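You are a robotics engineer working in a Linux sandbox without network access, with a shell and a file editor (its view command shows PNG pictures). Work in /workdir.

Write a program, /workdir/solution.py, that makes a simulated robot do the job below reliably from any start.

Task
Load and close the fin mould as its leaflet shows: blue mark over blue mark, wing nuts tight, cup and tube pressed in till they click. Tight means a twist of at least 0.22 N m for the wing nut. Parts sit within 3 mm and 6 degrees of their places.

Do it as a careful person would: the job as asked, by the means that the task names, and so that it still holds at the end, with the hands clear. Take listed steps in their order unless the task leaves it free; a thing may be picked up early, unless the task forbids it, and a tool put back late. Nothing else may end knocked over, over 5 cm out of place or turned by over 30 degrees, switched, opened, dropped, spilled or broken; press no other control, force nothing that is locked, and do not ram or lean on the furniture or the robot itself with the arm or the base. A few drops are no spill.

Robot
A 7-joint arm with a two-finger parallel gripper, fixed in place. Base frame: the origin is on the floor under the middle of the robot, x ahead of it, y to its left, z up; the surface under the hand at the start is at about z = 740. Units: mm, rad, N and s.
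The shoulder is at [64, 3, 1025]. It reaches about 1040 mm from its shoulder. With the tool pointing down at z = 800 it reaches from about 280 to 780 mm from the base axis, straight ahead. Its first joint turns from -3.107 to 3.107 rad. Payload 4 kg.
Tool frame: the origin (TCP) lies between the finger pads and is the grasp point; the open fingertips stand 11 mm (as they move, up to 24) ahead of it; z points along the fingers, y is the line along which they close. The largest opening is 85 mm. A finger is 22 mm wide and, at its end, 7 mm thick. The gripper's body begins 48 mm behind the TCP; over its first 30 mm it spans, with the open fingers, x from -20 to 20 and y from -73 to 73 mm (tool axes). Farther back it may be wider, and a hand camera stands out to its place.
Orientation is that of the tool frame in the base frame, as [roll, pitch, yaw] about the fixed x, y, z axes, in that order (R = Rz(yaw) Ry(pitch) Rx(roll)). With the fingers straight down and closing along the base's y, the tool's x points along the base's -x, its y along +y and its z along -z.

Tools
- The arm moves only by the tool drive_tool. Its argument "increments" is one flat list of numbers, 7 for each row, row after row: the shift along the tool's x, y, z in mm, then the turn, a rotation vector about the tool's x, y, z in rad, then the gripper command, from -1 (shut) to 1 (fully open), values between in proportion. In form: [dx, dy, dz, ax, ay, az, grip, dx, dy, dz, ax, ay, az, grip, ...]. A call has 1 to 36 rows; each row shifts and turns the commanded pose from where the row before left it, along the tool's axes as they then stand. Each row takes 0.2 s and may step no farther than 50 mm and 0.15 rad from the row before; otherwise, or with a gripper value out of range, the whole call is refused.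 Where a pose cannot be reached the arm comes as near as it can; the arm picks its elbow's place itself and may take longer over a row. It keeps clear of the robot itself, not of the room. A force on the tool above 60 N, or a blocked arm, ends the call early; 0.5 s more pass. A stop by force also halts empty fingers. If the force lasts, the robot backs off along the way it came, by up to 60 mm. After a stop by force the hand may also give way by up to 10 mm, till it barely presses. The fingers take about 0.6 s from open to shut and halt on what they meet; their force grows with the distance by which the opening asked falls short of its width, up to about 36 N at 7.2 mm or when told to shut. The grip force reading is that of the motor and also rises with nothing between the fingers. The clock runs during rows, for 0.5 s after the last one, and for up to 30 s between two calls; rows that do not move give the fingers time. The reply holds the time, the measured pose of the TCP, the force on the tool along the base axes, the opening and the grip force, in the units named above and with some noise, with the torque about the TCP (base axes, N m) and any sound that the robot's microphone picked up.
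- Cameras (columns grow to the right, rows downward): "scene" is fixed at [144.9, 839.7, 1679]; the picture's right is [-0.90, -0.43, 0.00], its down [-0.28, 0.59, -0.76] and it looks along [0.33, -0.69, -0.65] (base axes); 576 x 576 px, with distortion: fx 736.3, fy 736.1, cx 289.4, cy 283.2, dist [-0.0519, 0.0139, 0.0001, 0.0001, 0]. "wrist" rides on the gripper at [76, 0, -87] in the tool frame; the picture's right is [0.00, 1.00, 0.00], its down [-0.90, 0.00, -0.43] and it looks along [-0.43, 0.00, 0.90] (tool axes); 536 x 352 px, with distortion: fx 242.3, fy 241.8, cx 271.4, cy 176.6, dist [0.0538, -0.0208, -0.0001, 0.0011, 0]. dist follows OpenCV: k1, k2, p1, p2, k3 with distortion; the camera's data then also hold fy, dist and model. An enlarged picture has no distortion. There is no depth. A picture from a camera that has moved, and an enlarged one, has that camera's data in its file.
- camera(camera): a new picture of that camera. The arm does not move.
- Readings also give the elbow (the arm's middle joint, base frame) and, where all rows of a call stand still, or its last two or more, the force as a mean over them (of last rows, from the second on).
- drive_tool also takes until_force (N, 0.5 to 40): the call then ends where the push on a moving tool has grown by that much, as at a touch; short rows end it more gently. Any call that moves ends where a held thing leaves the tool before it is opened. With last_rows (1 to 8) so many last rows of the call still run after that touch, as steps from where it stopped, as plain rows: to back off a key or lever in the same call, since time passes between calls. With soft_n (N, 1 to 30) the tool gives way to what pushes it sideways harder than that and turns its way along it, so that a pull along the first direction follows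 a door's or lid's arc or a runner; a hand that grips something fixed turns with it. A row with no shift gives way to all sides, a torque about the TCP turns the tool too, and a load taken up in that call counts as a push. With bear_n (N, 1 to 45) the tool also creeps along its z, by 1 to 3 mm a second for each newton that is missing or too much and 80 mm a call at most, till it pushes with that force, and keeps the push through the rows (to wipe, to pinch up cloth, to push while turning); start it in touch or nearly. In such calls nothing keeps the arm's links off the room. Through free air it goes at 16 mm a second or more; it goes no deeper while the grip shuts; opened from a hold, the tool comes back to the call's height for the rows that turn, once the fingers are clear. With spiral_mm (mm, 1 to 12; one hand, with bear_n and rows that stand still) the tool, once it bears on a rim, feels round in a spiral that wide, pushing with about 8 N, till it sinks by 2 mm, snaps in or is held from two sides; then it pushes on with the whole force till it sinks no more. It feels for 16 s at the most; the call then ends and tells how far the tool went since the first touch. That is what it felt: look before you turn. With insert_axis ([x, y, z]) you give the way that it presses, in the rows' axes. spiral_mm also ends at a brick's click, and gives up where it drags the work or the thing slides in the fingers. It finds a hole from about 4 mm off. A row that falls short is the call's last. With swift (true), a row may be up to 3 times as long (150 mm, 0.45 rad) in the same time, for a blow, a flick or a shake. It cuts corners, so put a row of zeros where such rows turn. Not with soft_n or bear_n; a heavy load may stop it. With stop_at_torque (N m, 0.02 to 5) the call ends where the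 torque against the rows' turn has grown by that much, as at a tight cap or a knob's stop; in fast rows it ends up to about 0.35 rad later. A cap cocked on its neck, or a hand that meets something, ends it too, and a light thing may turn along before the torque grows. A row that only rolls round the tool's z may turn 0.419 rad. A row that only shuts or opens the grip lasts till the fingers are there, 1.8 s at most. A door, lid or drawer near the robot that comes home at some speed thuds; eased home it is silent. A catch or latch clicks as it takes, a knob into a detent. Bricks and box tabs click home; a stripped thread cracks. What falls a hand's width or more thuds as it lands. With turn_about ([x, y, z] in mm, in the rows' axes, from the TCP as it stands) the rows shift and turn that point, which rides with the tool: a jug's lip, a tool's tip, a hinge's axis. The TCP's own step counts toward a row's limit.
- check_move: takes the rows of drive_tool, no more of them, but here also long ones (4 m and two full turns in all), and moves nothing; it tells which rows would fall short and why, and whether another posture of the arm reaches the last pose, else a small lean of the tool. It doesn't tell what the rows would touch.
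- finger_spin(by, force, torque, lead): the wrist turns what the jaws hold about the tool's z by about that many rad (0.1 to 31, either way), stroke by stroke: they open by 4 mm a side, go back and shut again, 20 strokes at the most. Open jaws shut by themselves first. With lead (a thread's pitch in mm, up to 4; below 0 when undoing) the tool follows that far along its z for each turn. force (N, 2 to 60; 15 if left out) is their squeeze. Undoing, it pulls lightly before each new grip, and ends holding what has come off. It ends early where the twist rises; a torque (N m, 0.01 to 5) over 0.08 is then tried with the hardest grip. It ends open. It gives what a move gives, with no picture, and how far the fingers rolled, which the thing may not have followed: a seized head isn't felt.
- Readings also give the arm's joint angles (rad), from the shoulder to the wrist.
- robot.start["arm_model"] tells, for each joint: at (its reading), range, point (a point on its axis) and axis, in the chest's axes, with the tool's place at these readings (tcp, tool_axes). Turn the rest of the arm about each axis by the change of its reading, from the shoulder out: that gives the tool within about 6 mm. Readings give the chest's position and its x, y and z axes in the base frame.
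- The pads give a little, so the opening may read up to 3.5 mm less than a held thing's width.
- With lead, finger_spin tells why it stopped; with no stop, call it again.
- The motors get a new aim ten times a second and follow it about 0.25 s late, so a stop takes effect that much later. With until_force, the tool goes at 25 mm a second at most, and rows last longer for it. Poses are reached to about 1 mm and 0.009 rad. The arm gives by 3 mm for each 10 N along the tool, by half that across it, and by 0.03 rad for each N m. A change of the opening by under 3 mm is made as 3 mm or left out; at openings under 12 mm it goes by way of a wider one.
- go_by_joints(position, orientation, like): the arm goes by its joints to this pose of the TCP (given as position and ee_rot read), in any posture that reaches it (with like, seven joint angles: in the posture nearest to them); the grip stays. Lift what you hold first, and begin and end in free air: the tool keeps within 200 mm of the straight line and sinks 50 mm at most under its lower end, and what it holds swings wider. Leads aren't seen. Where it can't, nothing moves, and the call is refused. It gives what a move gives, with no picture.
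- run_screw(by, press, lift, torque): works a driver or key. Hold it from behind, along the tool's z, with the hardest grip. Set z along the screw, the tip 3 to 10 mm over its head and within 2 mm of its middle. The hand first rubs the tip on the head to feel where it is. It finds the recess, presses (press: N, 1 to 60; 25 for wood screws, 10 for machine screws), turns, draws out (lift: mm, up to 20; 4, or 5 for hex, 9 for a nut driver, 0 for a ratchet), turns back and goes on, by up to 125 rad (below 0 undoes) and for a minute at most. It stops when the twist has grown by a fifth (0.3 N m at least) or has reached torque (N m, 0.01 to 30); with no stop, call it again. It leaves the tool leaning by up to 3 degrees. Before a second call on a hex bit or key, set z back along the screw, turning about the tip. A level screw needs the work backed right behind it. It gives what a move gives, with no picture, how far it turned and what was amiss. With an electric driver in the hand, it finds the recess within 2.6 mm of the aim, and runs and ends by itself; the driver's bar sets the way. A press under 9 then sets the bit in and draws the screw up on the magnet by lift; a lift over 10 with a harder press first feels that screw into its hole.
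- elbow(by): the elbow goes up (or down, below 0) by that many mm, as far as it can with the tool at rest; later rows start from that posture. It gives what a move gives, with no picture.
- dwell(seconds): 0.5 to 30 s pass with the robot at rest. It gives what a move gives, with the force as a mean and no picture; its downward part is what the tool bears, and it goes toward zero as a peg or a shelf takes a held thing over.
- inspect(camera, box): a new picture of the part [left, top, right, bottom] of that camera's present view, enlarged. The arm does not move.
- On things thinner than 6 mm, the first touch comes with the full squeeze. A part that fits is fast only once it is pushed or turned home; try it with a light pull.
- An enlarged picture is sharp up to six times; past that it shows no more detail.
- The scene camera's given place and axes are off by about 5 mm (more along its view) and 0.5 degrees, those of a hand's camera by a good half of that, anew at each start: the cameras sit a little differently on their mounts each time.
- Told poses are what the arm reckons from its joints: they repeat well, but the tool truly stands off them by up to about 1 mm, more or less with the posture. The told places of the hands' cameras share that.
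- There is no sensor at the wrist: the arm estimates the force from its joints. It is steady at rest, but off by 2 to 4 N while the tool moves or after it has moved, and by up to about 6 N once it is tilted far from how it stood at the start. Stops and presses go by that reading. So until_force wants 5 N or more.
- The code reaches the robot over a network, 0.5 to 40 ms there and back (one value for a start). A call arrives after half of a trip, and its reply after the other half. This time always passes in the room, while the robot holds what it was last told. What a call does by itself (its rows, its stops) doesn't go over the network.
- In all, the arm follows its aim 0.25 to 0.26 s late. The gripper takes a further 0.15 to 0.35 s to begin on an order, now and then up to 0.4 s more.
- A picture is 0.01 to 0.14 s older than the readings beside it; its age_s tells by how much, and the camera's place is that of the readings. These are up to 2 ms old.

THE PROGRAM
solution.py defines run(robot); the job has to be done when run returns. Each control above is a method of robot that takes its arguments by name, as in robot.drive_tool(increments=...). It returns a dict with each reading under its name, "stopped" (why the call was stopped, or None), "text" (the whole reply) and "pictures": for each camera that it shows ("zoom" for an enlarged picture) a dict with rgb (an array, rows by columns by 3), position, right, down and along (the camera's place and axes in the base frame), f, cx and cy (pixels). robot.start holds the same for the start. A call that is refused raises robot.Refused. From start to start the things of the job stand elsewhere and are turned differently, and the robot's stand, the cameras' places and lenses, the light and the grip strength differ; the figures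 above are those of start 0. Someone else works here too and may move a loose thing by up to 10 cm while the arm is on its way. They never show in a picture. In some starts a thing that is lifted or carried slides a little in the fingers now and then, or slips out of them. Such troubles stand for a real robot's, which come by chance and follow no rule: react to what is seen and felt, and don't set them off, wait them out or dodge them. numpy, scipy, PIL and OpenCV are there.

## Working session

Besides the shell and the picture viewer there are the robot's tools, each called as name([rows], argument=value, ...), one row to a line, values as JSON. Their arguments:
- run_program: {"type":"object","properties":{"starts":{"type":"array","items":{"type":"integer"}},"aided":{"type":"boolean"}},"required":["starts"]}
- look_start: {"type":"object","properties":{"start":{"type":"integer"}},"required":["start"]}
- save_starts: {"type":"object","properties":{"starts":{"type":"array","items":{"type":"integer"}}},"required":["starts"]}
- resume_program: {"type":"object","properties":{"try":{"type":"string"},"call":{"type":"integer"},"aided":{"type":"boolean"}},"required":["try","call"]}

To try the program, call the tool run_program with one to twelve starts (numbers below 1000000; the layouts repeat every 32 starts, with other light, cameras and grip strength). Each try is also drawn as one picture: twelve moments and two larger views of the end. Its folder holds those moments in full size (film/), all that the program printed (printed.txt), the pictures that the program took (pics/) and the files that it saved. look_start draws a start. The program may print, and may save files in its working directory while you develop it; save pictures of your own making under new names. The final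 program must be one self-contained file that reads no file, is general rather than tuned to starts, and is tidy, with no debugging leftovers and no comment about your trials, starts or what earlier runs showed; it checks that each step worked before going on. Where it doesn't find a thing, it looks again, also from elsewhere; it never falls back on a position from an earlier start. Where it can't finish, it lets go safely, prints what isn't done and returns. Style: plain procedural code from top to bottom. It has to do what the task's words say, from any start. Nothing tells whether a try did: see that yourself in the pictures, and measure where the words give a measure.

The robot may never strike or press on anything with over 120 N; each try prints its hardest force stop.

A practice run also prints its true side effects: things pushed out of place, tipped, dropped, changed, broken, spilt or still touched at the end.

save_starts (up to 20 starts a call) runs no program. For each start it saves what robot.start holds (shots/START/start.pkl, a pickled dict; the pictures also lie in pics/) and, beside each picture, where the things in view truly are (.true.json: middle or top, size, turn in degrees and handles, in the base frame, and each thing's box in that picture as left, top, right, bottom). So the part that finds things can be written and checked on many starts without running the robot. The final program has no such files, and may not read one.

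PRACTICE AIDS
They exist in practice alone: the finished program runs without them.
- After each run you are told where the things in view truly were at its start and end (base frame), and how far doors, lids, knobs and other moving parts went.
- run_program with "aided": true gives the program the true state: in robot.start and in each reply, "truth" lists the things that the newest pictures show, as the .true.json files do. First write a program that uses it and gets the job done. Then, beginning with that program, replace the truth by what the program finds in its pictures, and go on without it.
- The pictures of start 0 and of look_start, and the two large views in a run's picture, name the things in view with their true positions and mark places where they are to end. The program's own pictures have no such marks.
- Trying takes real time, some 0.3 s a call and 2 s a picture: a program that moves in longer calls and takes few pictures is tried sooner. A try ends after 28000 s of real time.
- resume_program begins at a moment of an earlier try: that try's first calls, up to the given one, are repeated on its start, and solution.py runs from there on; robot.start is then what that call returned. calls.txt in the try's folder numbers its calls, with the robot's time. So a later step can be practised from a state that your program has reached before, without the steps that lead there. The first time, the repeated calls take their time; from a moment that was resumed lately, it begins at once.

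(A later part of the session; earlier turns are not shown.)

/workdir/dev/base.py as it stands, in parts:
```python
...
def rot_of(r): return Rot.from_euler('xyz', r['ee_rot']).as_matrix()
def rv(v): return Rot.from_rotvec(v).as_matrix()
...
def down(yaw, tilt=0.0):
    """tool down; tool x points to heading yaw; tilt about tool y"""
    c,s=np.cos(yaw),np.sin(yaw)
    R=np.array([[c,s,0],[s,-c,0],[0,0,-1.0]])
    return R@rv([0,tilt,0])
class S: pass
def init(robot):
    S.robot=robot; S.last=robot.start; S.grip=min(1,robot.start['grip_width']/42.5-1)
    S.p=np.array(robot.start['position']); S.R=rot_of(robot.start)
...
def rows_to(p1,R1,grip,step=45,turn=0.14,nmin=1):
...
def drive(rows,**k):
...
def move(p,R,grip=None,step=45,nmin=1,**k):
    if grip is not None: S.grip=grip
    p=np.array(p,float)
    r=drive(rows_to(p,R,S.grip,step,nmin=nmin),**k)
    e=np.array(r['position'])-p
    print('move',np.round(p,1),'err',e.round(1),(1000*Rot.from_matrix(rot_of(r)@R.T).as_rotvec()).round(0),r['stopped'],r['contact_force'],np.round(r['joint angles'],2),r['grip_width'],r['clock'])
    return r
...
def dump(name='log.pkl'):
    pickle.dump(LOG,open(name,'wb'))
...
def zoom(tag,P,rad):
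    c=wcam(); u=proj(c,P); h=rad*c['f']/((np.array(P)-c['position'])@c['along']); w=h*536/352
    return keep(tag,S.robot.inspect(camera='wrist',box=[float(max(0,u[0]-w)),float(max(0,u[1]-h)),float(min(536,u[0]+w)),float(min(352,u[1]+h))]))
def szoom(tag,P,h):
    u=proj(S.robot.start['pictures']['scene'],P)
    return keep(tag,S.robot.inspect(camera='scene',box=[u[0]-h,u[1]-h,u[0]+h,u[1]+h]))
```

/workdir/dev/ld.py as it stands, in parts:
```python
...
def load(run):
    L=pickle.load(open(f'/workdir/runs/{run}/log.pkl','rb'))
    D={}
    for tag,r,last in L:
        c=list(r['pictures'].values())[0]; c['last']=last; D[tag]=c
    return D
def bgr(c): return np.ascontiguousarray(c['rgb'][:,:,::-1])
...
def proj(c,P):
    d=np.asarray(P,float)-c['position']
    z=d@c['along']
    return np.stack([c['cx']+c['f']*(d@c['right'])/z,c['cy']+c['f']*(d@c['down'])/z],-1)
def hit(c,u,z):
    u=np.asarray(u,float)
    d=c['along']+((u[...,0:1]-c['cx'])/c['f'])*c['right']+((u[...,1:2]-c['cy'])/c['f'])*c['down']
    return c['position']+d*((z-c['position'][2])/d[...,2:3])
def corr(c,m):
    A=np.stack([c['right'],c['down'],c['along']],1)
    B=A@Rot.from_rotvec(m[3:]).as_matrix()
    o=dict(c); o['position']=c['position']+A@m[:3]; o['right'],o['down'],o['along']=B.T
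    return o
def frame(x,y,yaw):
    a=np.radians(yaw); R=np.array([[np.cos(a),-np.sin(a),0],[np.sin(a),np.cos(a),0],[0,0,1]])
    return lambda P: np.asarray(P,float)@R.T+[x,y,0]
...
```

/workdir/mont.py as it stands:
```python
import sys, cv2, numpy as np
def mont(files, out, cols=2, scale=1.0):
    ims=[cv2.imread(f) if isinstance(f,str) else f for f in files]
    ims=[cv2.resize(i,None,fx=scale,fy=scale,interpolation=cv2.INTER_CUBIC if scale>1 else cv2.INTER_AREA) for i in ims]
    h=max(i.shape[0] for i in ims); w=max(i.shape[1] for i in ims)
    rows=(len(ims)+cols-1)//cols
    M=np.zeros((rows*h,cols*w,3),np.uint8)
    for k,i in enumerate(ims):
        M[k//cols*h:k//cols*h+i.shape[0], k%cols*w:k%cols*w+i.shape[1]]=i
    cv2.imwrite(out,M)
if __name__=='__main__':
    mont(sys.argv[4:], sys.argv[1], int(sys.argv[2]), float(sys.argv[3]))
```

View /workdir/v/a.png

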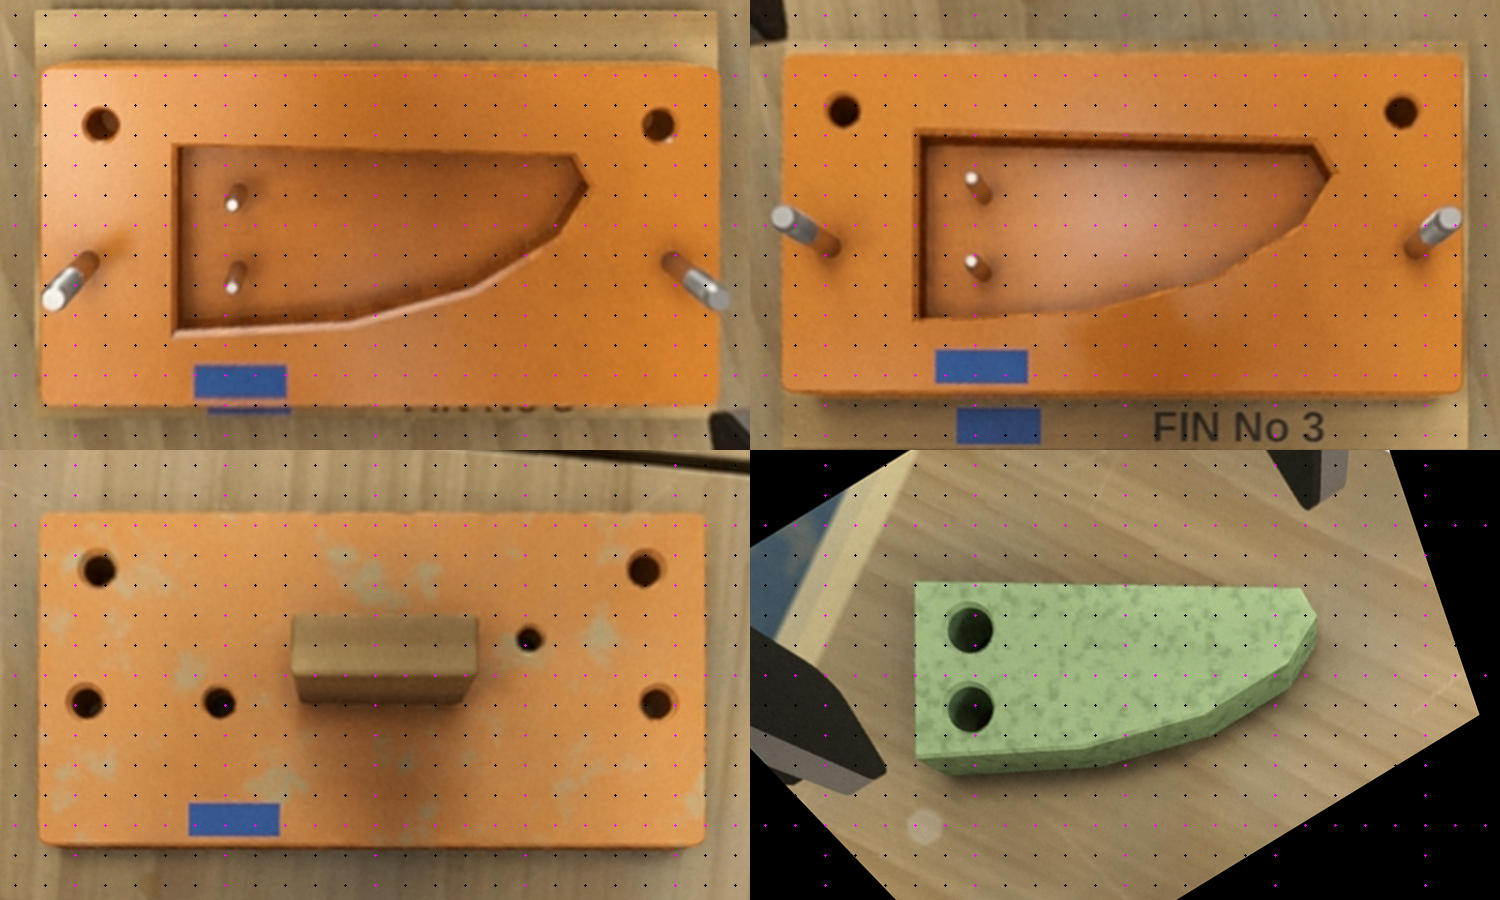

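```bash
cd /workdir/dev; cat >> ld.py <<'E'
def prep(c,sig=0.8):
    if 'lab' not in c:
        c['lab']=cv2.GaussianBlur(cv2.cvtColor(c['rgb'].astype(np.float32)/255,cv2.COLOR_RGB2Lab),(0,0),sig)
    return c['lab']
def samp(c,u):
    im=prep(c); sh=u.shape[:-1]; u=u.reshape(-1,2).astype(np.float32)
    n=len(u); pad=(-n)%1000; u=np.vstack([u,np.zeros((pad,2),np.float32)]).reshape(-1,1000,2)
    return cv2.remap(im,u[...,0],u[...,1],cv2.INTER_LINEAR,borderMode=cv2.BORDER_CONSTANT,borderValue=(np.nan,)*3).reshape(-1,3)[:n].reshape(sh+(3,))
def ring(P,r,k=36):
    a=np.arange(k)*2*np.pi/k; N=np.stack([np.cos(a),np.sin(a),0*a],1)
    return np.asarray(P)[...,None,:]+r*N,N
def hough(c,P,r,w=5,st=0.25):
    g=np.arange(-w,w+.01,st); X,Y=np.meshgrid(g,g); C=np.asarray(P,float)+np.stack([X.ravel(),Y.ravel(),0*X.ravel()],1)
    Q,N=ring(C,r,24)
    d=samp(c,proj(c,Q+.4*N))-samp(c,proj(c,Q-.4*N))
    s=np.nan_to_num(np.sqrt(np.linalg.norm(d,axis=-1)).mean(1))
    return C[s.argmax()],s.max()**2
def snap(c,Q,N,w,st=0.1):
    t=np.arange(-w,w+1e-6,st)
    v=samp(c,proj(c,Q[:,None]+t[None,:,None]*N[:,None]))
    g=np.linalg.norm(v[:,2:]-v[:,:-2],axis=-1)/(2*st); ok=np.isfinite(g).all(1); g=np.nan_to_num(g)
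    i=g.argmax(1); ok&=(i>0)&(i<g.shape[1]-1); i=np.clip(i,1,g.shape[1]-2); k=np.arange(len(Q))
    a,b,d=g[k,i-1],g[k,i],g[k,i+1]
    off=t[i+1]+st*0.5*(a-d)/np.minimum(a-2*b+d,-1e-6)
    return proj(c,Q+off[:,None]*N)[ok],b[ok],ok
E
cat > b1.py <<'E'
from ld import *
D=load('004_start0')
M=frame(557,45,-9); T=frame(606,224,6); C=frame(494,-294,116)
F={'hole0':(M([-92,35,772]),5.3,'mould%d_0'),'hole1':(M([92,35,772]),5.3,'mould%d_1'),
 'stud0':(M([-96,-9,800]),3.1,'mould%d_0'),'stud1':(M([96,-9,800]),3.1,'mould%d_1'),
 'pin0':(M([-48,13,779]),1.7,'mould%d_2'),'pin1':(M([-48,-13,779]),1.7,'mould%d_2'),
 't0':(T([-92,35,758]),5.3,'top%d_0'),'t1':(T([92,35,758]),5.3,'top%d_1'),'t2':(T([-96,-9,758]),5.3,'top%d_0'),'t3':(T([96,-9,758]),5.3,'top%d_1'),
 'tc':(T([-52,-9,759]),5.1,'top%d_0'),'tv':(T([52,12,759]),4.1,'top%d_1'),
 'c0':(C([-52,15,756]),7.3,'core%d'),'c1':(C([-52,-11,756]),7.3,'core%d'),
 'dowel':([532,-172,776],3.5,'dowel%d'),'bush':([731,-106,756],3.3,'bush%d'),'nut':([627,-280,752],4.2,'nut%d'),'tube':([705,-298,800],3.6,'tube%d')}
names=list(F); obs=[]
for j,n in enumerate(names):
    P,r,pat=F[n]
    for k in range(4):
        if pat%k not in D: continue
        c=D[pat%k]; Q,s=hough(c,P,r)
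        q,N=ring(Q,r); u,g,ok=snap(c,q,N,0.7)
        if len(u)>20: obs.append((j,c,u,pat%k))
def res(x,show=False):
    out=[x[2:3]*.3]
    for j,c,u,tag in obs:
        f=x[6+4*j:10+4*j]; p=hit(corr(c,x[:6]),u,f[2])[:,:2]-f[:2]; e=np.hypot(*p.T)-f[3]; out.append(e)
        if show:
            A=np.c_[p/np.hypot(*p.T)[:,None],np.ones(len(p))]; s=np.linalg.lstsq(A,e,rcond=None)[0]; print(names[j],tag,s.round(2),(e-A@s).std().round(2),end=' | ')
    return np.concatenate(out)
x=np.r_[np.zeros(6),np.concatenate([np.r_[F[n][0],F[n][1]] for n in names])]
s=least_squares(res,x,loss='soft_l1',f_scale=0.1,x_scale=np.r_[1,1,1,.005,.005,.005,np.ones(len(x)-6)]); x=s.x
res(x,True); print(); print('mount',x[:3],np.degrees(x[3:6]))
G={n:x[6+4*j:10+4*j] for j,n in enumerate(names)}
def loc(a,b,ns,mid):
    d=G[b][:2]-G[a][:2]; yaw=np.arctan2(d[1],d[0]); R=np.array([[np.cos(yaw),np.sin(yaw)],[-np.sin(yaw),np.cos(yaw)]]); o=(G[a][:2]+G[b][:2])/2-R.T@mid
    print('frame',o,np.degrees(yaw))
    for n in ns: print(n,R@(G[n][:2]-o),G[n][2:])
loc('hole0','hole1',names[:6],[0,35]); loc('t0','t1',names[6:12],[0,35]); loc('c1','c0',names[12:14],[0,0])
for n in names[14:]: print(n,G[n])
np.save('mount0.npy',x[:6])
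E
python3 b1.py
```

```text
hole0 mould0_0 [-0.01 -0.    0.02] 0.04 | hole0 mould1_0 [ 0.06 -0.06  0.01] 0.03 | hole0 mould2_0 [ 0.13  0.02 -0.03] 0.06 | hole0 mould3_0 [-0.31  0.11 -0.02] 0.05 | hole1 mould0_1 [ 0.24 -0.09 -0.01] 0.06 | hole1 mould1_1 [-0.29  0.07  0.06] 0.09 | hole1 mould2_1 [0.04 0.18 0.01] 0.09 | hole1 mould3_1 [-0.05 -0.09 -0.01] 0.06 | stud0 mould0_0 [-0.01  0.06  0.  ] 0.03 | stud0 mould1_0 [ 0.08 -0.08 -0.01] 0.04 | stud0 mould2_0 [ 0.13 -0.01 -0.01] 0.1 | stud0 mould3_0 [-0.38  0.05 -0.03] 0.07 | stud1 mould0_1 [ 0.22 -0.09 -0.03] 0.11 | stud1 mould1_1 [-0.26 -0.02 -0.02] 0.12 | stud1 mould2_1 [ 0.03  0.15 -0.01] 0.02 | stud1 mould3_1 [-0.01 -0.1   0.01] 0.04 | pin0 mould0_2 [ 0.32 -0.17 -0.03] 0.03 | pin0 mould1_2 [-0.04  0.04 -0.  ] 0.03 | pin0 mould2_2 [ 0.05  0.08 -0.02] 0.04 | pin0 mould3_2 [-0.27 -0.08 -0.02] 0.03 | pin1 mould0_2 [ 0.38 -0.16 -0.04] 0.04 | pin1 mould1_2 [-0.05  0.04 -0.01] 0.03 | pin1 mould2_2 [ 0.06  0.07 -0.02] 0.04 | pin1 mould3_2 [-0.31 -0.1  -0.01] 0.03 | t0 top0_0 [-0.27 -0.12 -0.06] 0.07 | t0 top1_0 [-0.01  0.29 -0.07] 0.08 | t0 top2_0 [ 0.13 -0.04 -0.  ] 0.07 | t0 top3_0 [ 0.03 -0.05  0.04] 0.05 | t1 top0_1 [ 0.17 -0.1  -0.05] 0.08 | t1 top1_1 [-0.23  0.17 -0.01] 0.05 | t1 top2_1 [ 0.09 -0.01  0.03] 0.04 | t1 top3_1 [-0.11 -0.02  0.  ] 0.1 | t2 top0_0 [-0.25 -0.21 -0.01] 0.06 | t2 top1_0 [-0.04  0.31 -0.06] 0.08 | t2 top2_0 [ 0.12 -0.01 -0.03] 0.08 | t2 top3_0 [ 0.06 -0.03  0.04] 0.05 | t3 top0_1 [ 0.15 -0.11 -0.02] 0.07 | t3 top1_1 [-0.26  0.16 -0.01] 0.04 | t3 top2_1 [ 0.08  0.01 -0.  ] 0.04 | t3 top3_1 [-0.06 -0.02  0.02] 0.08 | tc top0_0 [-0.18 -0.15  0.  ] 0.06 | tc top1_0 [-0.11  0.3  -0.03] 0.05 | tc top2_0 [0.14 0.02 0.02] 0.08 | tc top3_0 [ 0.06 -0.07 -0.  ] 0.07 | tv top0_1 [ 0.15 -0.1  -0.03] 0.04 | tv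 top1_1 [-0.25  0.14 -0.02] 0.06 | tv top2_1 [0.06 0.02 0.02] 0.05 | tv top3_1 [-0.05 -0.02  0.01] 0.06 | c0 core0 [ 0.09 -0.15  0.03] 0.1 | c0 core1 [ 0.08  0.09 -0.04] 0.09 | c0 core2 [-0.11  0.05  0.02] 0.07 | c1 core0 [ 0.04 -0.09  0.  ] 0.1 | c1 core1 [0.09 0.06 0.  ] 0.14 | c1 core2 [-0.08  0.05  0.02] 0.08 | dowel dowel0 [ 0.03  0.44 -0.04] 0.01 | dowel dowel1 [ 0.06 -0.14 -0.01] 0.01 | dowel dowel2 [-0.05 -0.03 -0.  ] 0.01 | bush bush0 [-0.08 -0.03 -0.02] 0.14 | bush bush1 [ 0.01 -0.02  0.01] 0.1 | bush bush2 [0.06 0.13 0.08] 0.09 | nut nut0 [ 0.08 -0.01  0.05] 0.09 | nut nut1 [ 0.06 -0.01 -0.05] 0.1 | nut nut2 [-0.68  0.08 -0.22] 0.18 | tube tube0 [-0.01  0.31 -0.22] 0.17 | tube tube1 [-0.14 -0.11  0.04] 0.03 | tube tube2 [0.05 0.01 0.03] 0.02 | 
mount [-1.013  0.31  -0.711] [-0.119 -0.04   0.378]
frame [557.227  44.209] -9.492012510135117
hole0 [-89.264  35.   ] [779.189   5.167]
hole1 [89.264 35.   ] [779.232   5.165]
stud0 [-93.247  -8.576] [805.994   3.023]
stud1 [93.222 -8.597] [806.129   3.006]
pin0 [-46.6    11.192] [785.204   1.555]
pin1 [-46.626 -14.595] [785.136   1.553]
frame [605.592 223.027] 5.4833560884588515
t0 [-89.551  35.   ] [761.669   5.239]
t1 [89.551 35.   ] [761.964   5.245]
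t2 [-93.54   -8.806] [761.731   5.023]
t3 [93.585 -8.769] [761.999   5.036]
tc [-49.748  -8.832] [762.244   5.016]
tv [51.769 12.125] [762.464   4.034]
frame [ 514.01  -338.596] -154.15772885609312
c0 [12.945  0.   ] [761.162   7.396]
c1 [-12.945   0.   ] [761.129   7.396]
dowel [ 531.596 -173.235  781.138    3.521]
bush [ 730.839 -107.848  761.486    3.421]
nut [ 626.488 -281.699  755.606    4.447]
tube [ 704.242 -298.962  805.371    3.844]
```

```bash
cd /workdir/dev; python3 - <<'E'
src=open('b1.py').read()
i=src.index('def res(')
exec(src[:i])
poses=sorted({tuple(c['last']['position']) for _,c,_,_ in obs})
n0=6+4*len(names)
def cam(c,x,mode):
    o=corr(c,x[:6]); e=x[n0:]
    o['f']=c['f']*(1+e[0]); o['cx']=c['cx']+e[1]*c['f']; o['cy']=c['cy']+e[2]*c['f']
    k=poses.index(tuple(c['last']['position'])); o['position']=o['position']+e[3+3*k:6+3*k]
    return o
def res(x,sf,sp,show=False):
    e=x[n0:]
    out=[e[:3]/sf*.3,e[3:]/sp*.3]
    for n,z in (('dowel',776),('stud0',800),('stud1',800)):
        out.append([x[6+4*names.index(n)+2]-z])
    for j,c,u,tag in obs:
        f=x[6+4*j:10+4*j]; p=hit(cam(c,x,0),u[::2],f[2])[:,:2]-f[:2]; e=np.hypot(*p.T)-f[3]; out.append(e)
    return np.concatenate(out)
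x0=np.r_[np.zeros(6),np.concatenate([np.r_[F[n][0],F[n][1]] for n in names]),np.zeros(3+3*len(poses))]
for sf,sp in ((1e-5,1e-3),(.02,1e-3),(1e-5,.3),(.02,.3)):
    s=least_squares(res,x0,args=(sf,sp),loss='soft_l1',f_scale=0.15,x_scale='jac',max_nfev=40); x=s.x
    print('==',sf,sp,'cost',s.cost,'mount',x[:3],np.degrees(x[3:6]),'intr',x[n0:n0+3])
    if sp>.1: print(x[n0+3:].reshape(-1,3).std(0))
    G={n:x[6+4*j:10+4*j] for j,n in enumerate(names)}
    exec(src[src.index('def loc('):src.index('loc(\'hole0\'')].replace("print(n,R@(G[n][:2]-o),G[n][2:])","print(n,(R@(G[n][:2]-o)).round(1),G[n][2:].round(1),end=';')"))
    loc('hole0','hole1',names[:6],[0,35]); loc('t0','t1',names[6:12],[0,35]); loc('c1','c0',names[12:14],[0,0])
    for n in names[14:]: print(n,G[n].round(1),end=';')
    print()
E
```

```text
== 1e-05 0.001 cost 10.358759694553513 mount [-0.976 -2.188  4.636] [-0.109 -0.048  0.379] intr [ 0. -0. -0.]
frame [557.216  44.204] -9.498509110142717
hole0 [-89.3  35. ] [773.3   5.2];hole1 [89.3 35. ] [773.3   5.2];stud0 [-93.2  -8.6] [800.1   3. ];stud1 [93.2 -8.6] [800.2   3. ];pin0 [-46.6  11.2] [779.4   1.6];pin1 [-46.6 -14.6] [779.3   1.6];frame [605.6   223.041] 5.4812714040631425
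t0 [-89.5  35. ] [755.8   5.2];t1 [89.5 35. ] [756.    5.2];t2 [-93.5  -8.8] [755.8   5. ];t3 [93.6 -8.8] [756.1   5. ];tc [-49.7  -8.8] [756.4   5. ];tv [51.7 12.1] [756.6   4. ];frame [ 513.997 -338.568] -154.203277117985
c0 [12.9  0. ] [755.3   7.4];c1 [-12.9   0. ] [755.2   7.4];dowel [ 531.6 -173.2  775.3    3.5];bush [ 730.9 -107.8  755.6    3.4];nut [ 626.5 -281.7  749.7    4.4];tube [ 704.3 -298.9  799.5    3.8];
== 0.02 0.001 cost 9.256608286139622 mount [-1.225 -2.609  6.963] [ 0.394 -0.229  0.357] intr [-0.012 -0.005 -0.011]
frame [557.233  44.298] -9.47228282492836
hole0 [-89.5  35. ] [773.4   5.2];hole1 [89.5 35. ] [773.5   5.2];stud0 [-93.4  -8.7] [800.1   3. ];stud1 [93.4 -8.7] [800.2   3. ];pin0 [-46.7  11.1] [779.5   1.6];pin1 [-46.6 -14.7] [779.5   1.6];frame [605.562 223.165] 5.503709543945597
t0 [-89.9  35. ] [755.8   5.2];t1 [89.9 35. ] [756.1   5.2];t2 [-93.9  -9. ] [755.8   5. ];t3 [93.9 -8.9] [756.3   5. ];tc [-49.9  -9. ] [756.5   5. ];tv [51.9 12. ] [756.8   4. ];frame [ 514.04 -338.62] -154.15182228222997
c0 [12.9  0. ] [755.3   7.4];c1 [-12.9  -0. ] [755.2   7.4];dowel [ 531.6 -173.2  775.3    3.5];bush [ 730.9 -107.8  755.7    3.4];nut [ 626.5 -281.7  749.9    4.5];tube [ 704.3 -298.9  799.3    3.8];
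== 1e-05 0.3 cost 3.801409681000333 mount [-0.995 -2.364  4.674] [-0.19  -0.053  0.387] intr [-0. -0.  0.]
[0.123 0.155 0.175]
frame [557.157  44.13 ] -9.50071808466777
hole0 [-89.3  35. ] [773.3   5.2];hole1 [89.3 35. ] [773.2   5.2];stud0 [-93.3  -8.6] [800.1   3. ];stud1 [93.2 -8.6] [800.1   3. ];pin0 [-46.6  11.2] [779.4   1.6];pin1 [-46.6 -14.6] [779.3   1.5];frame [605.61  222.918] 5.473294602017933
t0 [-89.3  35. ] [756.4   5.2];t1 [89.3 35. ] [756.6   5.2];t2 [-93.3  -8.7] [756.5   5. ];t3 [93.3 -8.7] [756.7   5. ];tc [-49.6  -8.7] [757.   5.];tv [51.6 12.2] [757.2   4. ];frame [ 513.954 -338.5  ] -154.24493043364942
c0 [12.9 -0. ] [755.6   7.4];c1 [-12.9  -0. ] [755.5   7.4];dowel [ 531.6 -173.2  775.7    3.5];bush [ 730.8 -107.9  755.8    3.5];nut [ 626.5 -281.6  750.1    4.4];tube [ 704.2 -298.9  799.6    3.9];
== 0.02 0.3 cost 3.7303503450869115 mount [-1.032 -2.224  4.921] [-0.196 -0.118  0.398] intr [-0.002 -0.001  0.001]
[0.13  0.155 0.185]
frame [557.146  44.145] -9.513048100214876
hole0 [-89.3  35. ] [773.2   5.2];hole1 [89.3 35. ] [773.1   5.2];stud0 [-93.3  -8.6] [800.1   3. ];stud1 [93.2 -8.6] [800.1   3. ];pin0 [-46.6  11.1] [779.3   1.6];pin1 [-46.6 -14.6] [779.3   1.5];frame [605.605 222.957] 5.459943982020529
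t0 [-89.4  35. ] [756.3   5.2];t1 [89.4 35. ] [756.5   5.2];t2 [-93.3  -8.7] [756.4   5. ];t3 [93.3 -8.7] [756.7   5. ];tc [-49.6  -8.7] [756.9   5. ];tv [51.6 12.2] [757.1   4. ];frame [ 513.953 -338.502] -154.2702142619822
c0 [12.9  0. ] [755.6   7.4];c1 [-12.9  -0. ] [755.5   7.4];dowel [ 531.6 -173.2  775.8    3.5];bush [ 730.8 -107.8  755.8    3.5];nut [ 626.5 -281.6  750.1    4.4];tube [ 704.2 -298.9  799.7    3.8];
```

```bash
cd /workdir; cat > dev/vis0.py <<'E'
MOUNT=np.array([-1.0,-2.3,4.7,*np.radians([-0.19,-0.053,0.387])])
def hit(c,u,z):
    u=np.asarray(u,float)
    d=c['along']+((u[...,0:1]-c['cx'])/c['f'])*c['right']+((u[...,1:2]-c['cy'])/c['f'])*c['down']
    return c['position']+d*((z-c['position'][2])/d[...,2:3])
def corr(c,m):
    A=np.stack([c['right'],c['down'],c['along']],1)
    B=A@rv(m[3:])
    o=dict(c); o['position']=c['position']+A@m[:3]; o['right'],o['down'],o['along']=B.T
    o['lab']=cv2.GaussianBlur(cv2.cvtColor(c['rgb'].astype(np.float32)/255,cv2.COLOR_RGB2Lab),(0,0),.8)
    return o
def samp(c,u):
    im=c['lab']; sh=u.shape[:-1]; u=u.reshape(-1,2).astype(np.float32)
    n=len(u); pad=(-n)%1000; u=np.vstack([u,np.zeros((pad,2),np.float32)]).reshape(-1,1000,2)
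    return cv2.remap(im,u[...,0],u[...,1],cv2.INTER_LINEAR,borderMode=cv2.BORDER_CONSTANT,borderValue=(np.nan,)*3).reshape(-1,3)[:n].reshape(sh+(3,))
def hough(c,P,r,w=4,st=0.15):
    g=np.arange(-w,w+.01,st); X,Y=np.meshgrid(g,g); C=np.asarray(P,float)+np.stack([X.ravel(),Y.ravel(),0*X.ravel()],1)
    a=np.arange(24)*np.pi/12; N=np.stack([np.cos(a),np.sin(a),0*a],1); Q=C[:,None]+r*N
    d=samp(c,proj(c,Q+.3*N))-samp(c,proj(c,Q-.3*N))
    s=np.nan_to_num(np.sqrt(np.linalg.norm(d,axis=-1)).mean(1))
    return C[s.argmax()]
def circle(tag,P,r,rad=22,w=4):
    c=corr(zoom(tag,P,rad)['pictures']['zoom'],MOUNT); Q=hough(c,P,r,w); print(tag,Q.round(2)); return Q
def tip(w): return 11+np.sqrt(57.15**2-(w/2-5.5)**2)-43.5
def G(w): return float(np.clip(w/42.5-1,-1,1))
def fr(c,yaw):
    a=np.radians(yaw); return lambda x,y,z: np.array([c[0]+x*np.cos(a)-y*np.sin(a),c[1]+x*np.sin(a)+y*np.cos(a),z])
def show(t,r): print(t,r['position'],r['contact_force'],r['ft_torque'],'w',r['grip_width'],r['gripper_force'],r['stopped'],r['clock'],[l for l in r['text'].split('\n') if l.split(':')[0] not in ('clock','position','ee_rot','contact_force','ft_torque','grip_width','gripper_force','joint angles','elbow','chest position','chest axes',"joints allow a turn about the tool's z of")])
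def jaws(g):
    S.grip=g; r=drive([[0,0,0,0,0,0,g]]); show('jaws',r); return r
def settle(p,R,n=2):
    p=np.array(p,float)
    for i in range(n):
        e=p-S.last['position']; E=Rot.from_matrix(R@rot_of(S.last).T).as_rotvec()
        print('  settle',e.round(1),(E*1000).round())
        if np.abs(e).max()<0.3 and np.abs(E).max()<0.004: break
        drive(rows_to(S.p+e*.7,rv(E*.7)@S.R,S.grip))
    else: print('  settled',(p-S.last['position']).round(1))
def by(d,step=45,**k):
    r=drive(rows_to(S.p+d,S.R,S.grip,step),**k); show(f'by {np.round(d,1)} {k}',r); return r
def pick(name,P,h,ztip,w,open_w):
    z=ztip+tip(w)
    move([P[0],P[1],z+45],down(h),G(open_w)); move([P[0],P[1],z],down(h),step=12); settle([P[0],P[1],z],down(h))
    jaws(-1); r=by([0,0,90],20)
    zoom(name+'_held',np.array(S.last['position'])+[0,0,-25],35)
    return z
E
cat > dev/e3.py <<'E'
def run(robot):
    init(robot)
    m=fr((557.15,44.15),-9.5); hm=np.radians(-9.5)
    r=robot.go_by_joints(position=[500,-50,950],orientation=[np.pi,0,np.pi/2],like=[0,0.4,0,1.5,0,1.2,1.5]); S.last=r; S.p=np.array(r['position']); S.R=rot_of(r); show('joints',r); print(r['joint angles'])
    for k,(P,T) in enumerate((((531.6,-173.2),m(-90,35,774)),((747,22),m(90,35,774)))):
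        h=2.0
        move([P[0],P[1],830],down(h),1); P=circle(f'dowel{k}',[*P,776],3.5)
        z=pick(f'dowel{k}',P,h,762,10,30)
        move([T[0],T[1],z+70],down(h)); move([T[0],T[1],z+38],down(h),step=15); settle([T[0],T[1],z+38],down(h))
        zoom(f'dowel{k}_over',T+[0,0,15],35)
        by([0,0,-25.0],3,until_force=8)
        jaws(G(25)); by([0,0,50],20); circle(f'dowel{k}_in',T+[0,0,20],3.5)
    for k,(P,T) in enumerate((((730.8,-107.8),m(-47,11,774)),((785,-184),m(-47,-15,774)))):
        h=2.0
        move([P[0]-15,P[1],830],down(h),1); P=circle(f'bush{k}',[*P,756],3.4)
        z=pick(f'bush{k}',P,h,749.5,14,35)
        h=hm+np.pi/2
        move([T[0],T[1],z+70],down(h)); move([T[0],T[1],z+43],down(h),step=15); settle([T[0],T[1],z+43],down(h))
        zoom(f'bush{k}_over',T+[0,0,10],30)
        by([0,0,-22.0],3,until_force=8)
        jaws(G(24)); by([0,0,50],20); circle(f'bush{k}_in',T+[0,0,8],3.4)
    c=fr((513.95,-338.5),115.75); h=np.radians(115.75)
    move(c(28,0,900),down(h),1)
    z=pick('core',c(28,0,0),h,749.5,54,80)
    zoom('core_held2',np.array(S.last['position'])+[0,0,-25],70)
    T=m(-47+28,-2,0); h=hm
    move([T[0],T[1],z+80],down(h)); move([T[0],T[1],z+46],down(h),step=15); settle([T[0],T[1],z+46],down(h))
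    zoom('core_over',T+[0,0,790],70)
    by([0,0,-25.0],3,until_force=8)
    jaws(G(70)); by([0,0,80],20); jaws(1); zoom('core_in',m(0,0,780),100)
    szoom('s1',m(0,0,780),80)
    dump()
E
cat dev/base.py dev/vis0.py dev/e3.py > solution.py
```

```text
(no output)
```

run_program(starts=[0])

```text
start 0: the program ran to its end; ended at 104 s after 93 calls; force stops 0; side effects: none; picture: runs/005_start0/film.png
truly, at the start (base frame, mm): fin mould middle [557.0, 45.0, 770.0], turned -9.0 degrees; steel dowel middle [747.0, 23.0, 758.0], turned -100.0 degrees; steel dowel middle [532.0, -172.0, 758.0], turned 136.0 degrees; brass bush middle [731.0, -106.0, 749.0], turned 168.0 degrees; brass bush middle [785.0, -183.0, 749.0], turned -48.0 degrees; green fin core middle [494.0, -294.0, 749.0], turned 116.0 degrees; mould top middle [606.0, 224.0, 764.0], turned 6.0 degrees; wing nut middle [792.0, -377.0, 751.0], turned 68.0 degrees; wing nut middle [627.0, -280.0, 751.0], turned 11.0 degrees; red pouring cup middle [636.0, -188.0, 755.0], turned 77.0 degrees; white vent tube middle [705.0, -298.0, 775.0], turned -90.0 degrees
truly, at the end (base frame, mm): fin mould middle [557.0, 45.0, 770.0], turned -10.0 degrees; steel dowel middle [651.0, 65.0, 776.0], turned -102.0 degrees; steel dowel middle [536.0, -96.0, 745.0], turned 146.0 degrees; brass bush middle [512.0, 65.0, 774.0], turned 134.0 degrees; brass bush middle [496.0, 41.0, 772.0], turned 171.0 degrees; green fin core middle [556.0, 42.0, 782.0], turned -9.0 degrees; mould top middle [606.0, 224.0, 764.0], turned 6.0 degrees; wing nut middle [627.0, -280.0, 751.0], turned 11.0 degrees; red pouring cup middle [636.0, -188.0, 755.0], turned 77.0 degrees; drilled block middle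 [705.0, -280.0, 749.0], turned -90.0 degrees; fin mould leaflet middle [956.0, -87.0, 873.0], turned -95.0 degrees
truly, parts that move: brown mailer left inner wall turns from 90 (shut) to 0 (open) degrees: 0 at the start, 0 to 0 on the way, 0 at the end; brown mailer left wall top turns from 90 (shut) to 0 (open) degrees: 0 at the start, 0 to 0 on the way, 0 at the end
.3, 797.9] [-0.5, 2.1, -0.6] [-0.09, -0.12, -0.07] w 13.3 35.9 stopped in row 7: the force on the tool changed by as much as was asked; the commanded pose now lies on the row's line, as far along as the tool got 81.2 ["stopped in row 7: the force on the tool changed by as much as was asked; the commanded pose now lies on the row's line, as far along as the tool got"]
jaws [505.9, 36.3, 797.9] [-0.5, 2.2, -0.6] [-0.09, -0.13, -0.06] w 24.4 0.0 None 82.5 ['mean force: [-0.39, 2.21, -0.54]']
by [ 0  0 50] {} [506.1, 36.9, 848.5] [-0.8, -0.3, 0.1] [0.15, 0.07, -0.04] w 24.4 0.0 None 83.6 []
bush1_in [504.32  33.41 782.  ]
move [ 501.8 -313.3  900. ] err [0.2 0.7 0.6] [ 4. -4. -0.] None [-0.8, 0.0, 0.0] [-0.59  0.67  0.06  1.38 -0.05  1.1   2.68] 85.3 85.8
move [ 501.8 -313.3  815. ] err [0.3 0.6 1. ] [-2.  1. -2.] None [0.2, 1.0, 1.6] [-0.57  0.78  0.08  1.47 -0.07  0.89  2.69] 80.3 86.7
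move [ 501.8 -313.3  770. ] err [0.3 0.4 1.2] [-2.  1. -2.] None [0.9, 0.3, 0.8] [-0.58  0.85  0.06  1.5  -0.07  0.79  2.69] 80.3 88.0
  settle [-0.3 -0.4 -1.2] [ 2. -1.  2.]
  settle [-0.4 -0.5  0.1] [2. 0. 2.]
  settled [0.4 0.  0.3]
jaws [501.5, -313.2, 770.0] [-0.2, 2.4, -1.8] [-0.26, 0.31, -0.16] w 55.7 35.8 None 91.1 ['mean force: [0.34, 1.89, -0.98]']
by [ 0  0 90] {} [501.5, -313.4, 860.4] [-1.4, 0.7, -0.1] [-0.14, -0.09, -0.19] w 55.7 36.0 None 92.7 []
move [538.1  45.3 850. ] err [0.6 1.1 0.1] [-2. -2. -0.] None [-0.8, -0.2, 0.5] [ 0.51  0.69  0.65  1.69 -0.5   0.94  0.18] 55.7 96.5
move [538.1  45.3 816. ] err [0.7 0.9 3.5] [-1.  4.  2.] None [-1.2, 1.3, 6.3] [ 0.48  0.74  0.62  1.71 -0.53  0.87  0.2 ] 55.7 97.6
  settle [-0.7 -0.9 -3.5] [ 1. -4. -2.]
  settle [-1.4 -1.2 -2.4] [ 1. -2. -4.]
  settled [-0.2 -1.1 -0.7]
by [  0.   0. -25.] {'until_force': 8} [538.2, 45.6, 814.7] [-0.4, 0.3, 0.5] [0.05, 0.08, -0.12] w 55.7 35.8 stopped in row 4: the force on the tool changed by as much as was asked; the commanded pose now lies on the row's line, as far along as the tool got 100.4 ["stopped in row 4: the force on the tool changed by as much as was asked; the commanded pose now lies on the row's line, as far along as the tool got"]
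jaws [537.1, 44.8, 814.5] [-0.7, 0.4, 1.0] [0.08, 0.09, -0.12] w 70.5 0.0 None 101.5 ['mean force: [-0.45, 0.54, 0.96]']
by [ 0  0 80] {} [537.1, 45.1, 894.5] [-1.1, 1.3, -1.3] [-0.08, 0.02, -0.15] w 69.9 0.0 None 102.9 []
jaws [537.1, 45.0, 894.6] [-0.3, 1.8, -0.9] [-0.19, 0.06, -0.13] w 85.3 0.1 None 104.0 ['mean force: [-0.24, 1.77, -0.8]']
```

```bash
cd /workdir; cut -c1-190 runs/005_start0/printed.txt | head -78; cd dev; python3 -c "
from ld import *
D=load('005_start0')
mont([bgr(D[k]) for k in ['dowel0_held','dowel0_over','dowel1_held','dowel1_over','dowel1_in','bush0_held','bush0_over','bush1_over','bush1_in','core_held2','core_over','core_in']],'/workdir/v/a.png',3)
"
```

```text
joints [499.8, -50.0, 949.5] [-0.7, 1.2, 0.8] [-0.12, -0.12, -0.02] w 85.3 0.0 None 6.7 []
[-0.148, 0.41, -0.049, 1.667, 0.026, 1.065, 1.66]
move [ 531.6 -173.2  830. ] err [0.6 1.6 0.7] [6. 4. 5.] None [0.9, 1.3, -0.2] [-0.44  0.7  -0.14  1.6   0.11  0.86  2.26] 85.3 8.8
dowel0 [ 531.05 -172.85  776.  ]
move [ 531.1 -172.8  831.6] err [0.2 0.8 0.6] [6. 3. 5.] None [0.5, -0.4, -0.9] [-0.44  0.7  -0.14  1.6   0.11  0.86  2.26] 30.4 10.9
move [ 531.1 -172.8  786.6] err [0.3 0.5 0.3] [8. 5. 5.] None [0.2, 1.4, 1.3] [-0.44  0.77 -0.13  1.63  0.13  0.75  2.25] 30.4 12.2
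  settle [-0.3 -0.5 -0.3] [-8. -5. -5.]
  settle [-0.2 -0.7 -0.2] [2. 1. 3.]
  settled [ 1.  -0.3 -0.1]
jaws [530.7, -173.6, 786.8] [0.1, 0.2, 1.8] [0.11, 0.14, 0.01] w 9.9 35.4 None 15.0 ['mean force: [0.06, 0.17, 1.77]']
by [ 0  0 90] {} [530.7, -173.1, 877.3] [1.2, 1.8, -1.3] [-0.17, 0.23, 0.01] w 9.9 35.6 None 16.5 []
move [474.2  93.5 856.6] err [  30.8 -143.2   12.2] [-1.  1.  3.] stopped in row 4: the held thing left the tool; the commanded pose is now the measured one [-1.6, -0.1, -0.6] [-0.23  0.54 -
move [474.2  93.5 824.6] err [ 0.6  0.4 -0.1] [-1.  1.  3.] None [0.2, -0.2, -0.5] [ 0.11  0.58 -0.16  1.88  0.14  0.69  1.65] 0.0 20.7
  settle [-0.6 -0.4  0.1] [ 1. -1. -3.]
  settle [ 0.1 -0.3  0.3] [-1. -2. -3.]
  settled [-0.  -0.3  0.2]
by [  0.   0. -25.] {'until_force': 8} [474.2, 92.9, 799.1] [0.3, -0.1, -0.5] [0.12, 0.18, 0.1] w 0.0 29.2 None 24.5 []
jaws [474.2, 92.9, 799.2] [0.7, 1.3, 0.2] [0.02, 0.25, 0.08] w 24.9 0.0 None 25.6 ['mean force: [0.43, 0.95, -0.06]']
by [ 0  0 50] {} [473.7, 92.5, 850.0] [-0.9, 0.2, 1.2] [-0.1, 0.02, -0.07] w 24.9 0.1 None 26.8 []
dowel0_in [474.81  96.87 794.  ]
move [747.  22. 830.] err [-0.5 -0.3  2. ] [ 1. -4.  4.] None [-0.9, 0.3, -1.8] [-0.01  1.13 -0.15  0.66  0.14  1.36  1.92] 85.3 28.9
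dowel1 [746.6   21.15 776.  ]
move [746.6  21.2 831.6] err [-0.1  0.4  2.2] [-2. -8.  4.] None [-0.2, -0.3, 1.0] [-0.01  1.12 -0.15  0.67  0.14  1.35  1.92] 30.4 30.2
move [746.6  21.2 786.6] err [-0.1  0.5  2.8] [-2. -8.  4.] None [0.6, -0.6, 0.0] [-0.01  1.16 -0.15  0.72  0.15  1.26  1.92] 30.4 31.6
  settle [ 0.1 -0.5 -2.8] [ 2.  8. -4.]
  settle [-0.4  0.3 -0.3] [5. 1. 5.]
  settled [ 0.1 -0.4 -0.4]
jaws [746.5, 21.4, 787.0] [-0.3, 0.8, 0.3] [0.02, 0.11, 0.0] w 9.9 35.1 None 34.1 ['mean force: [-0.45, 0.59, 0.22]']
by [ 0  0 90] {} [745.8, 21.3, 876.3] [-2.6, 0.6, -1.2] [-0.06, -0.18, -0.1] w 9.9 35.7 None 35.7 []
move [651.7  63.8 856.6] err [-1.3 -0.6  1.8] [-0. -4.  3.] None [-0.6, -0.2, -0.6] [ 0.04  0.84 -0.14  1.19  0.12  1.11  1.82] 9.9 37.0
move [651.7  63.8 824.6] err [-0.3  0.4  2. ] [-0. -4.  3.] None [0.7, -0.4, 0.8] [ 0.04  0.88 -0.14  1.22  0.13  1.04  1.81] 9.9 38.2
  settle [ 0.3 -0.4 -2. ] [ 0.  4. -3.]
  settle [ 0.2  0.4 -0.2] [ 0.  4. -3.]
  settled [ 0.6 -0.3 -0.3]
by [  0.   0. -25.] {'until_force': 8} [651.4, 64.6, 804.7] [-2.4, 0.5, 0.3] [0.17, -0.29, -0.12] w 9.9 35.7 stopped in row 9: the force on the tool changed by as much as was asked; the comm
jaws [651.4, 64.1, 804.5] [-2.1, -0.2, -0.3] [0.15, -0.27, -0.11] w 24.9 0.0 None 43.2 ['mean force: [-2.12, 0.09, -0.24]']
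by [ 0  0 50] {} [651.4, 64.3, 855.0] [-0.2, -1.6, 0.7] [0.31, -0.15, 0.08] w 24.9 0.1 None 44.3 []
dowel1_in [651.59  64.02 794.  ]
move [ 715.8 -107.8  830. ] err [ 0.4 -0.4 -1. ] [3. 5. 0.] None [0.8, 0.3, 0.0] [-0.22  1.07 -0.16  0.81  0.15  1.28  2.1 ] 85.3 45.9
bush0 [ 730.1 -107.9  756. ]
move [ 730.1 -107.9  819.1] err [ 1.1 -0.4 -0.3] [-5.  5. -2.] None [-0.7, -1.1, -0.3] [-0.21  1.12 -0.16  0.72  0.15  1.31  2.1 ] 35.7 47.4
move [ 730.1 -107.9  774.1] err [0.6 0.  0.2] [-5.  5. -2.] None [0.0, 1.6, 0.2] [-0.21  1.17 -0.16  0.76  0.16  1.23  2.09] 35.7 48.7
  settle [-0.6  0.  -0.2] [ 5. -5.  2.]
  settle [0.2 0.  0.3] [-5. -1.  2.]
  settled [-0.7  0.4 -0.4]
jaws [730.3, -108.1, 774.5] [-1.7, 1.0, -0.1] [-0.15, -0.25, -0.08] w 13.9 35.8 None 51.6 ['mean force: [-1.8, 1.01, 0.1]']
by [ 0  0 90] {} [731.0, -108.3, 864.8] [-0.1, 0.2, -0.9] [-0.15, -0.02, 0.01] w 13.9 35.6 None 53.2 []
move [512.6  62.8 844.1] err [-0.2 -0.1  0.7] [-5.  1.  0.] None [0.9, 2.8, -1.0] [ 0.12  0.59 -0.02  1.76  0.03  0.8   1.25] 13.9 55.2
move [512.6  62.8 817.1] err [ 0.3 -0.3  0.7] [-4.  4.  2.] None [0.4, 0.8, -1.0] [ 0.12  0.64 -0.03  1.78  0.03  0.73  1.25] 13.9 56.1
  settle [-0.3  0.3 -0.7] [ 4. -4. -2.]
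  settle [-0.4  0.3 -0.6] [ 4. -4. -4.]
  settled [-0.4  0.3  0.6]
by [  0.   0. -22.] {'until_force': 8} [512.7, 62.5, 799.6] [-0.5, 1.9, 0.9] [-0.19, -0.03, 0.01] w 13.9 35.6 stopped in row 8: the force on the tool changed by as much as was asked; the com
jaws [512.7, 62.5, 799.6] [-0.3, 1.9, 0.5] [-0.19, -0.04, 0.02] w 24.1 0.1 None 61.0 ['mean force: [-0.34, 1.91, 0.52]']
by [ 0  0 50] {} [512.3, 63.0, 849.5] [0.8, -0.1, 0.5] [0.09, 0.15, 0.02] w 24.1 0.0 None 62.1 []
bush0_in [512.51  63.41 782.  ]
move [ 770. -184.  830.] err [-4.9  4.9  1.1] [-3. -5. -5.] None [-0.8, 0.0, 0.7] [-0.25  1.4  -0.16  0.02  0.16  1.71  2.24] 85.3 64.9
bush1 [ 784.   -183.65  756.  ]
move [ 784.  -183.6  819.1] err [-16.4   5.    9.1] [ -4. -13.  -3.] None [0.2, 1.3, -0.4] [-0.25  1.4  -0.16  0.06  0.16  1.68  2.24] 34.8 66.4
move [ 784.  -183.6  774.1] err [-16.2   5.1   9.2] [ -4. -13.  -3.] None [2.0, 0.8, -0.3] [-0.27  1.37 -0.16  0.26  0.16  1.5   2.22] 34.8 67.7
  settle [16.2 -5.1 -9.2] [ 4. 13.  3.]
  settle [11.2 -3.2 -5. ] [ 6. 10.  2.]
  settled [10.7 -3.1 -4.2]
jaws [773.3, -180.5, 778.2] [1.7, 0.8, -1.3] [-0.05, 0.33, 0.01] w 13.9 35.8 None 71.0 ['mean force: [1.62, 0.67, -1.32]']
by [ 0  0 90] {} [770.2, -179.1, 832.0] [0.8, -0.3, 1.3] [0.08, 0.15, 0.05] w 13.9 35.4 None 73.3 ['out of reach, approached as far as the arm can: row 4 (row 4: joint 4 at its end (1 is at 
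move [508.3  37.1 844.1] err [-24.9  10.4 -31.9] [-19. -57. -13.] None [9.4, -3.3, 3.7] [ 0.3   0.58  0.24  1.96 -0.19  0.57  1.45] 14.5 76.7
move [508.3  37.1 817.1] err [-23.8  11.1 -18.5] [-14. -54. -14.] None [3.8, -2.5, 31.5] [ 0.28  0.61  0.22  1.96 -0.2   0.54  1.46] 13.3 77.6
  settle [ 23.8 -11.1  18.5] [14. 54. 14.]
  settle [17.3 -6.4 18.9] [-1. -6.  4.]
  settled [2.8 0.3 8.8]
by [  0.   0. -22.] {'until_force': 8} [505.9, 36.3, 797.9] [-0.5, 2.1, -0.6] [-0.09, -0.12, -0.07] w 13.3 35.9 stopped in row 7: the force on the tool changed by as much as was asked; the c
jaws [505.9, 36.3, 797.9] [-0.5, 2.2, -0.6] [-0.09, -0.13, -0.06] w 24.4 0.0 None 82.5 ['mean force: [-0.39, 2.21, -0.54]']
by [ 0  0 50] {} [506.1, 36.9, 848.5] [-0.8, -0.3, 0.1] [0.15, 0.07, -0.04] w 24.4 0.0 None 83.6 []
bush1_in [504.32  33.41 782.  ]
move [ 501.8 -313.3  900. ] err [0.2 0.7 0.6] [ 4. -4. -0.] None [-0.8, 0.0, 0.0] [-0.59  0.67  0.06  1.38 -0.05  1.1   2.68] 85.3 85.8
move [ 501.8 -313.3  815. ] err [0.3 0.6 1. ] [-2.  1. -2.] None [0.2, 1.0, 1.6] [-0.57  0.78  0.08  1.47 -0.07  0.89  2.69] 80.3 86.7
move [ 501.8 -313.3  770. ] err [0.3 0.4 1.2] [-2.  1. -2.] None [0.9, 0.3, 0.8] [-0.58  0.85  0.06  1.5  -0.07  0.79  2.69] 80.3 88.0
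  settle [-0.3 -0.4 -1.2] [ 2. -1.  2.]
```

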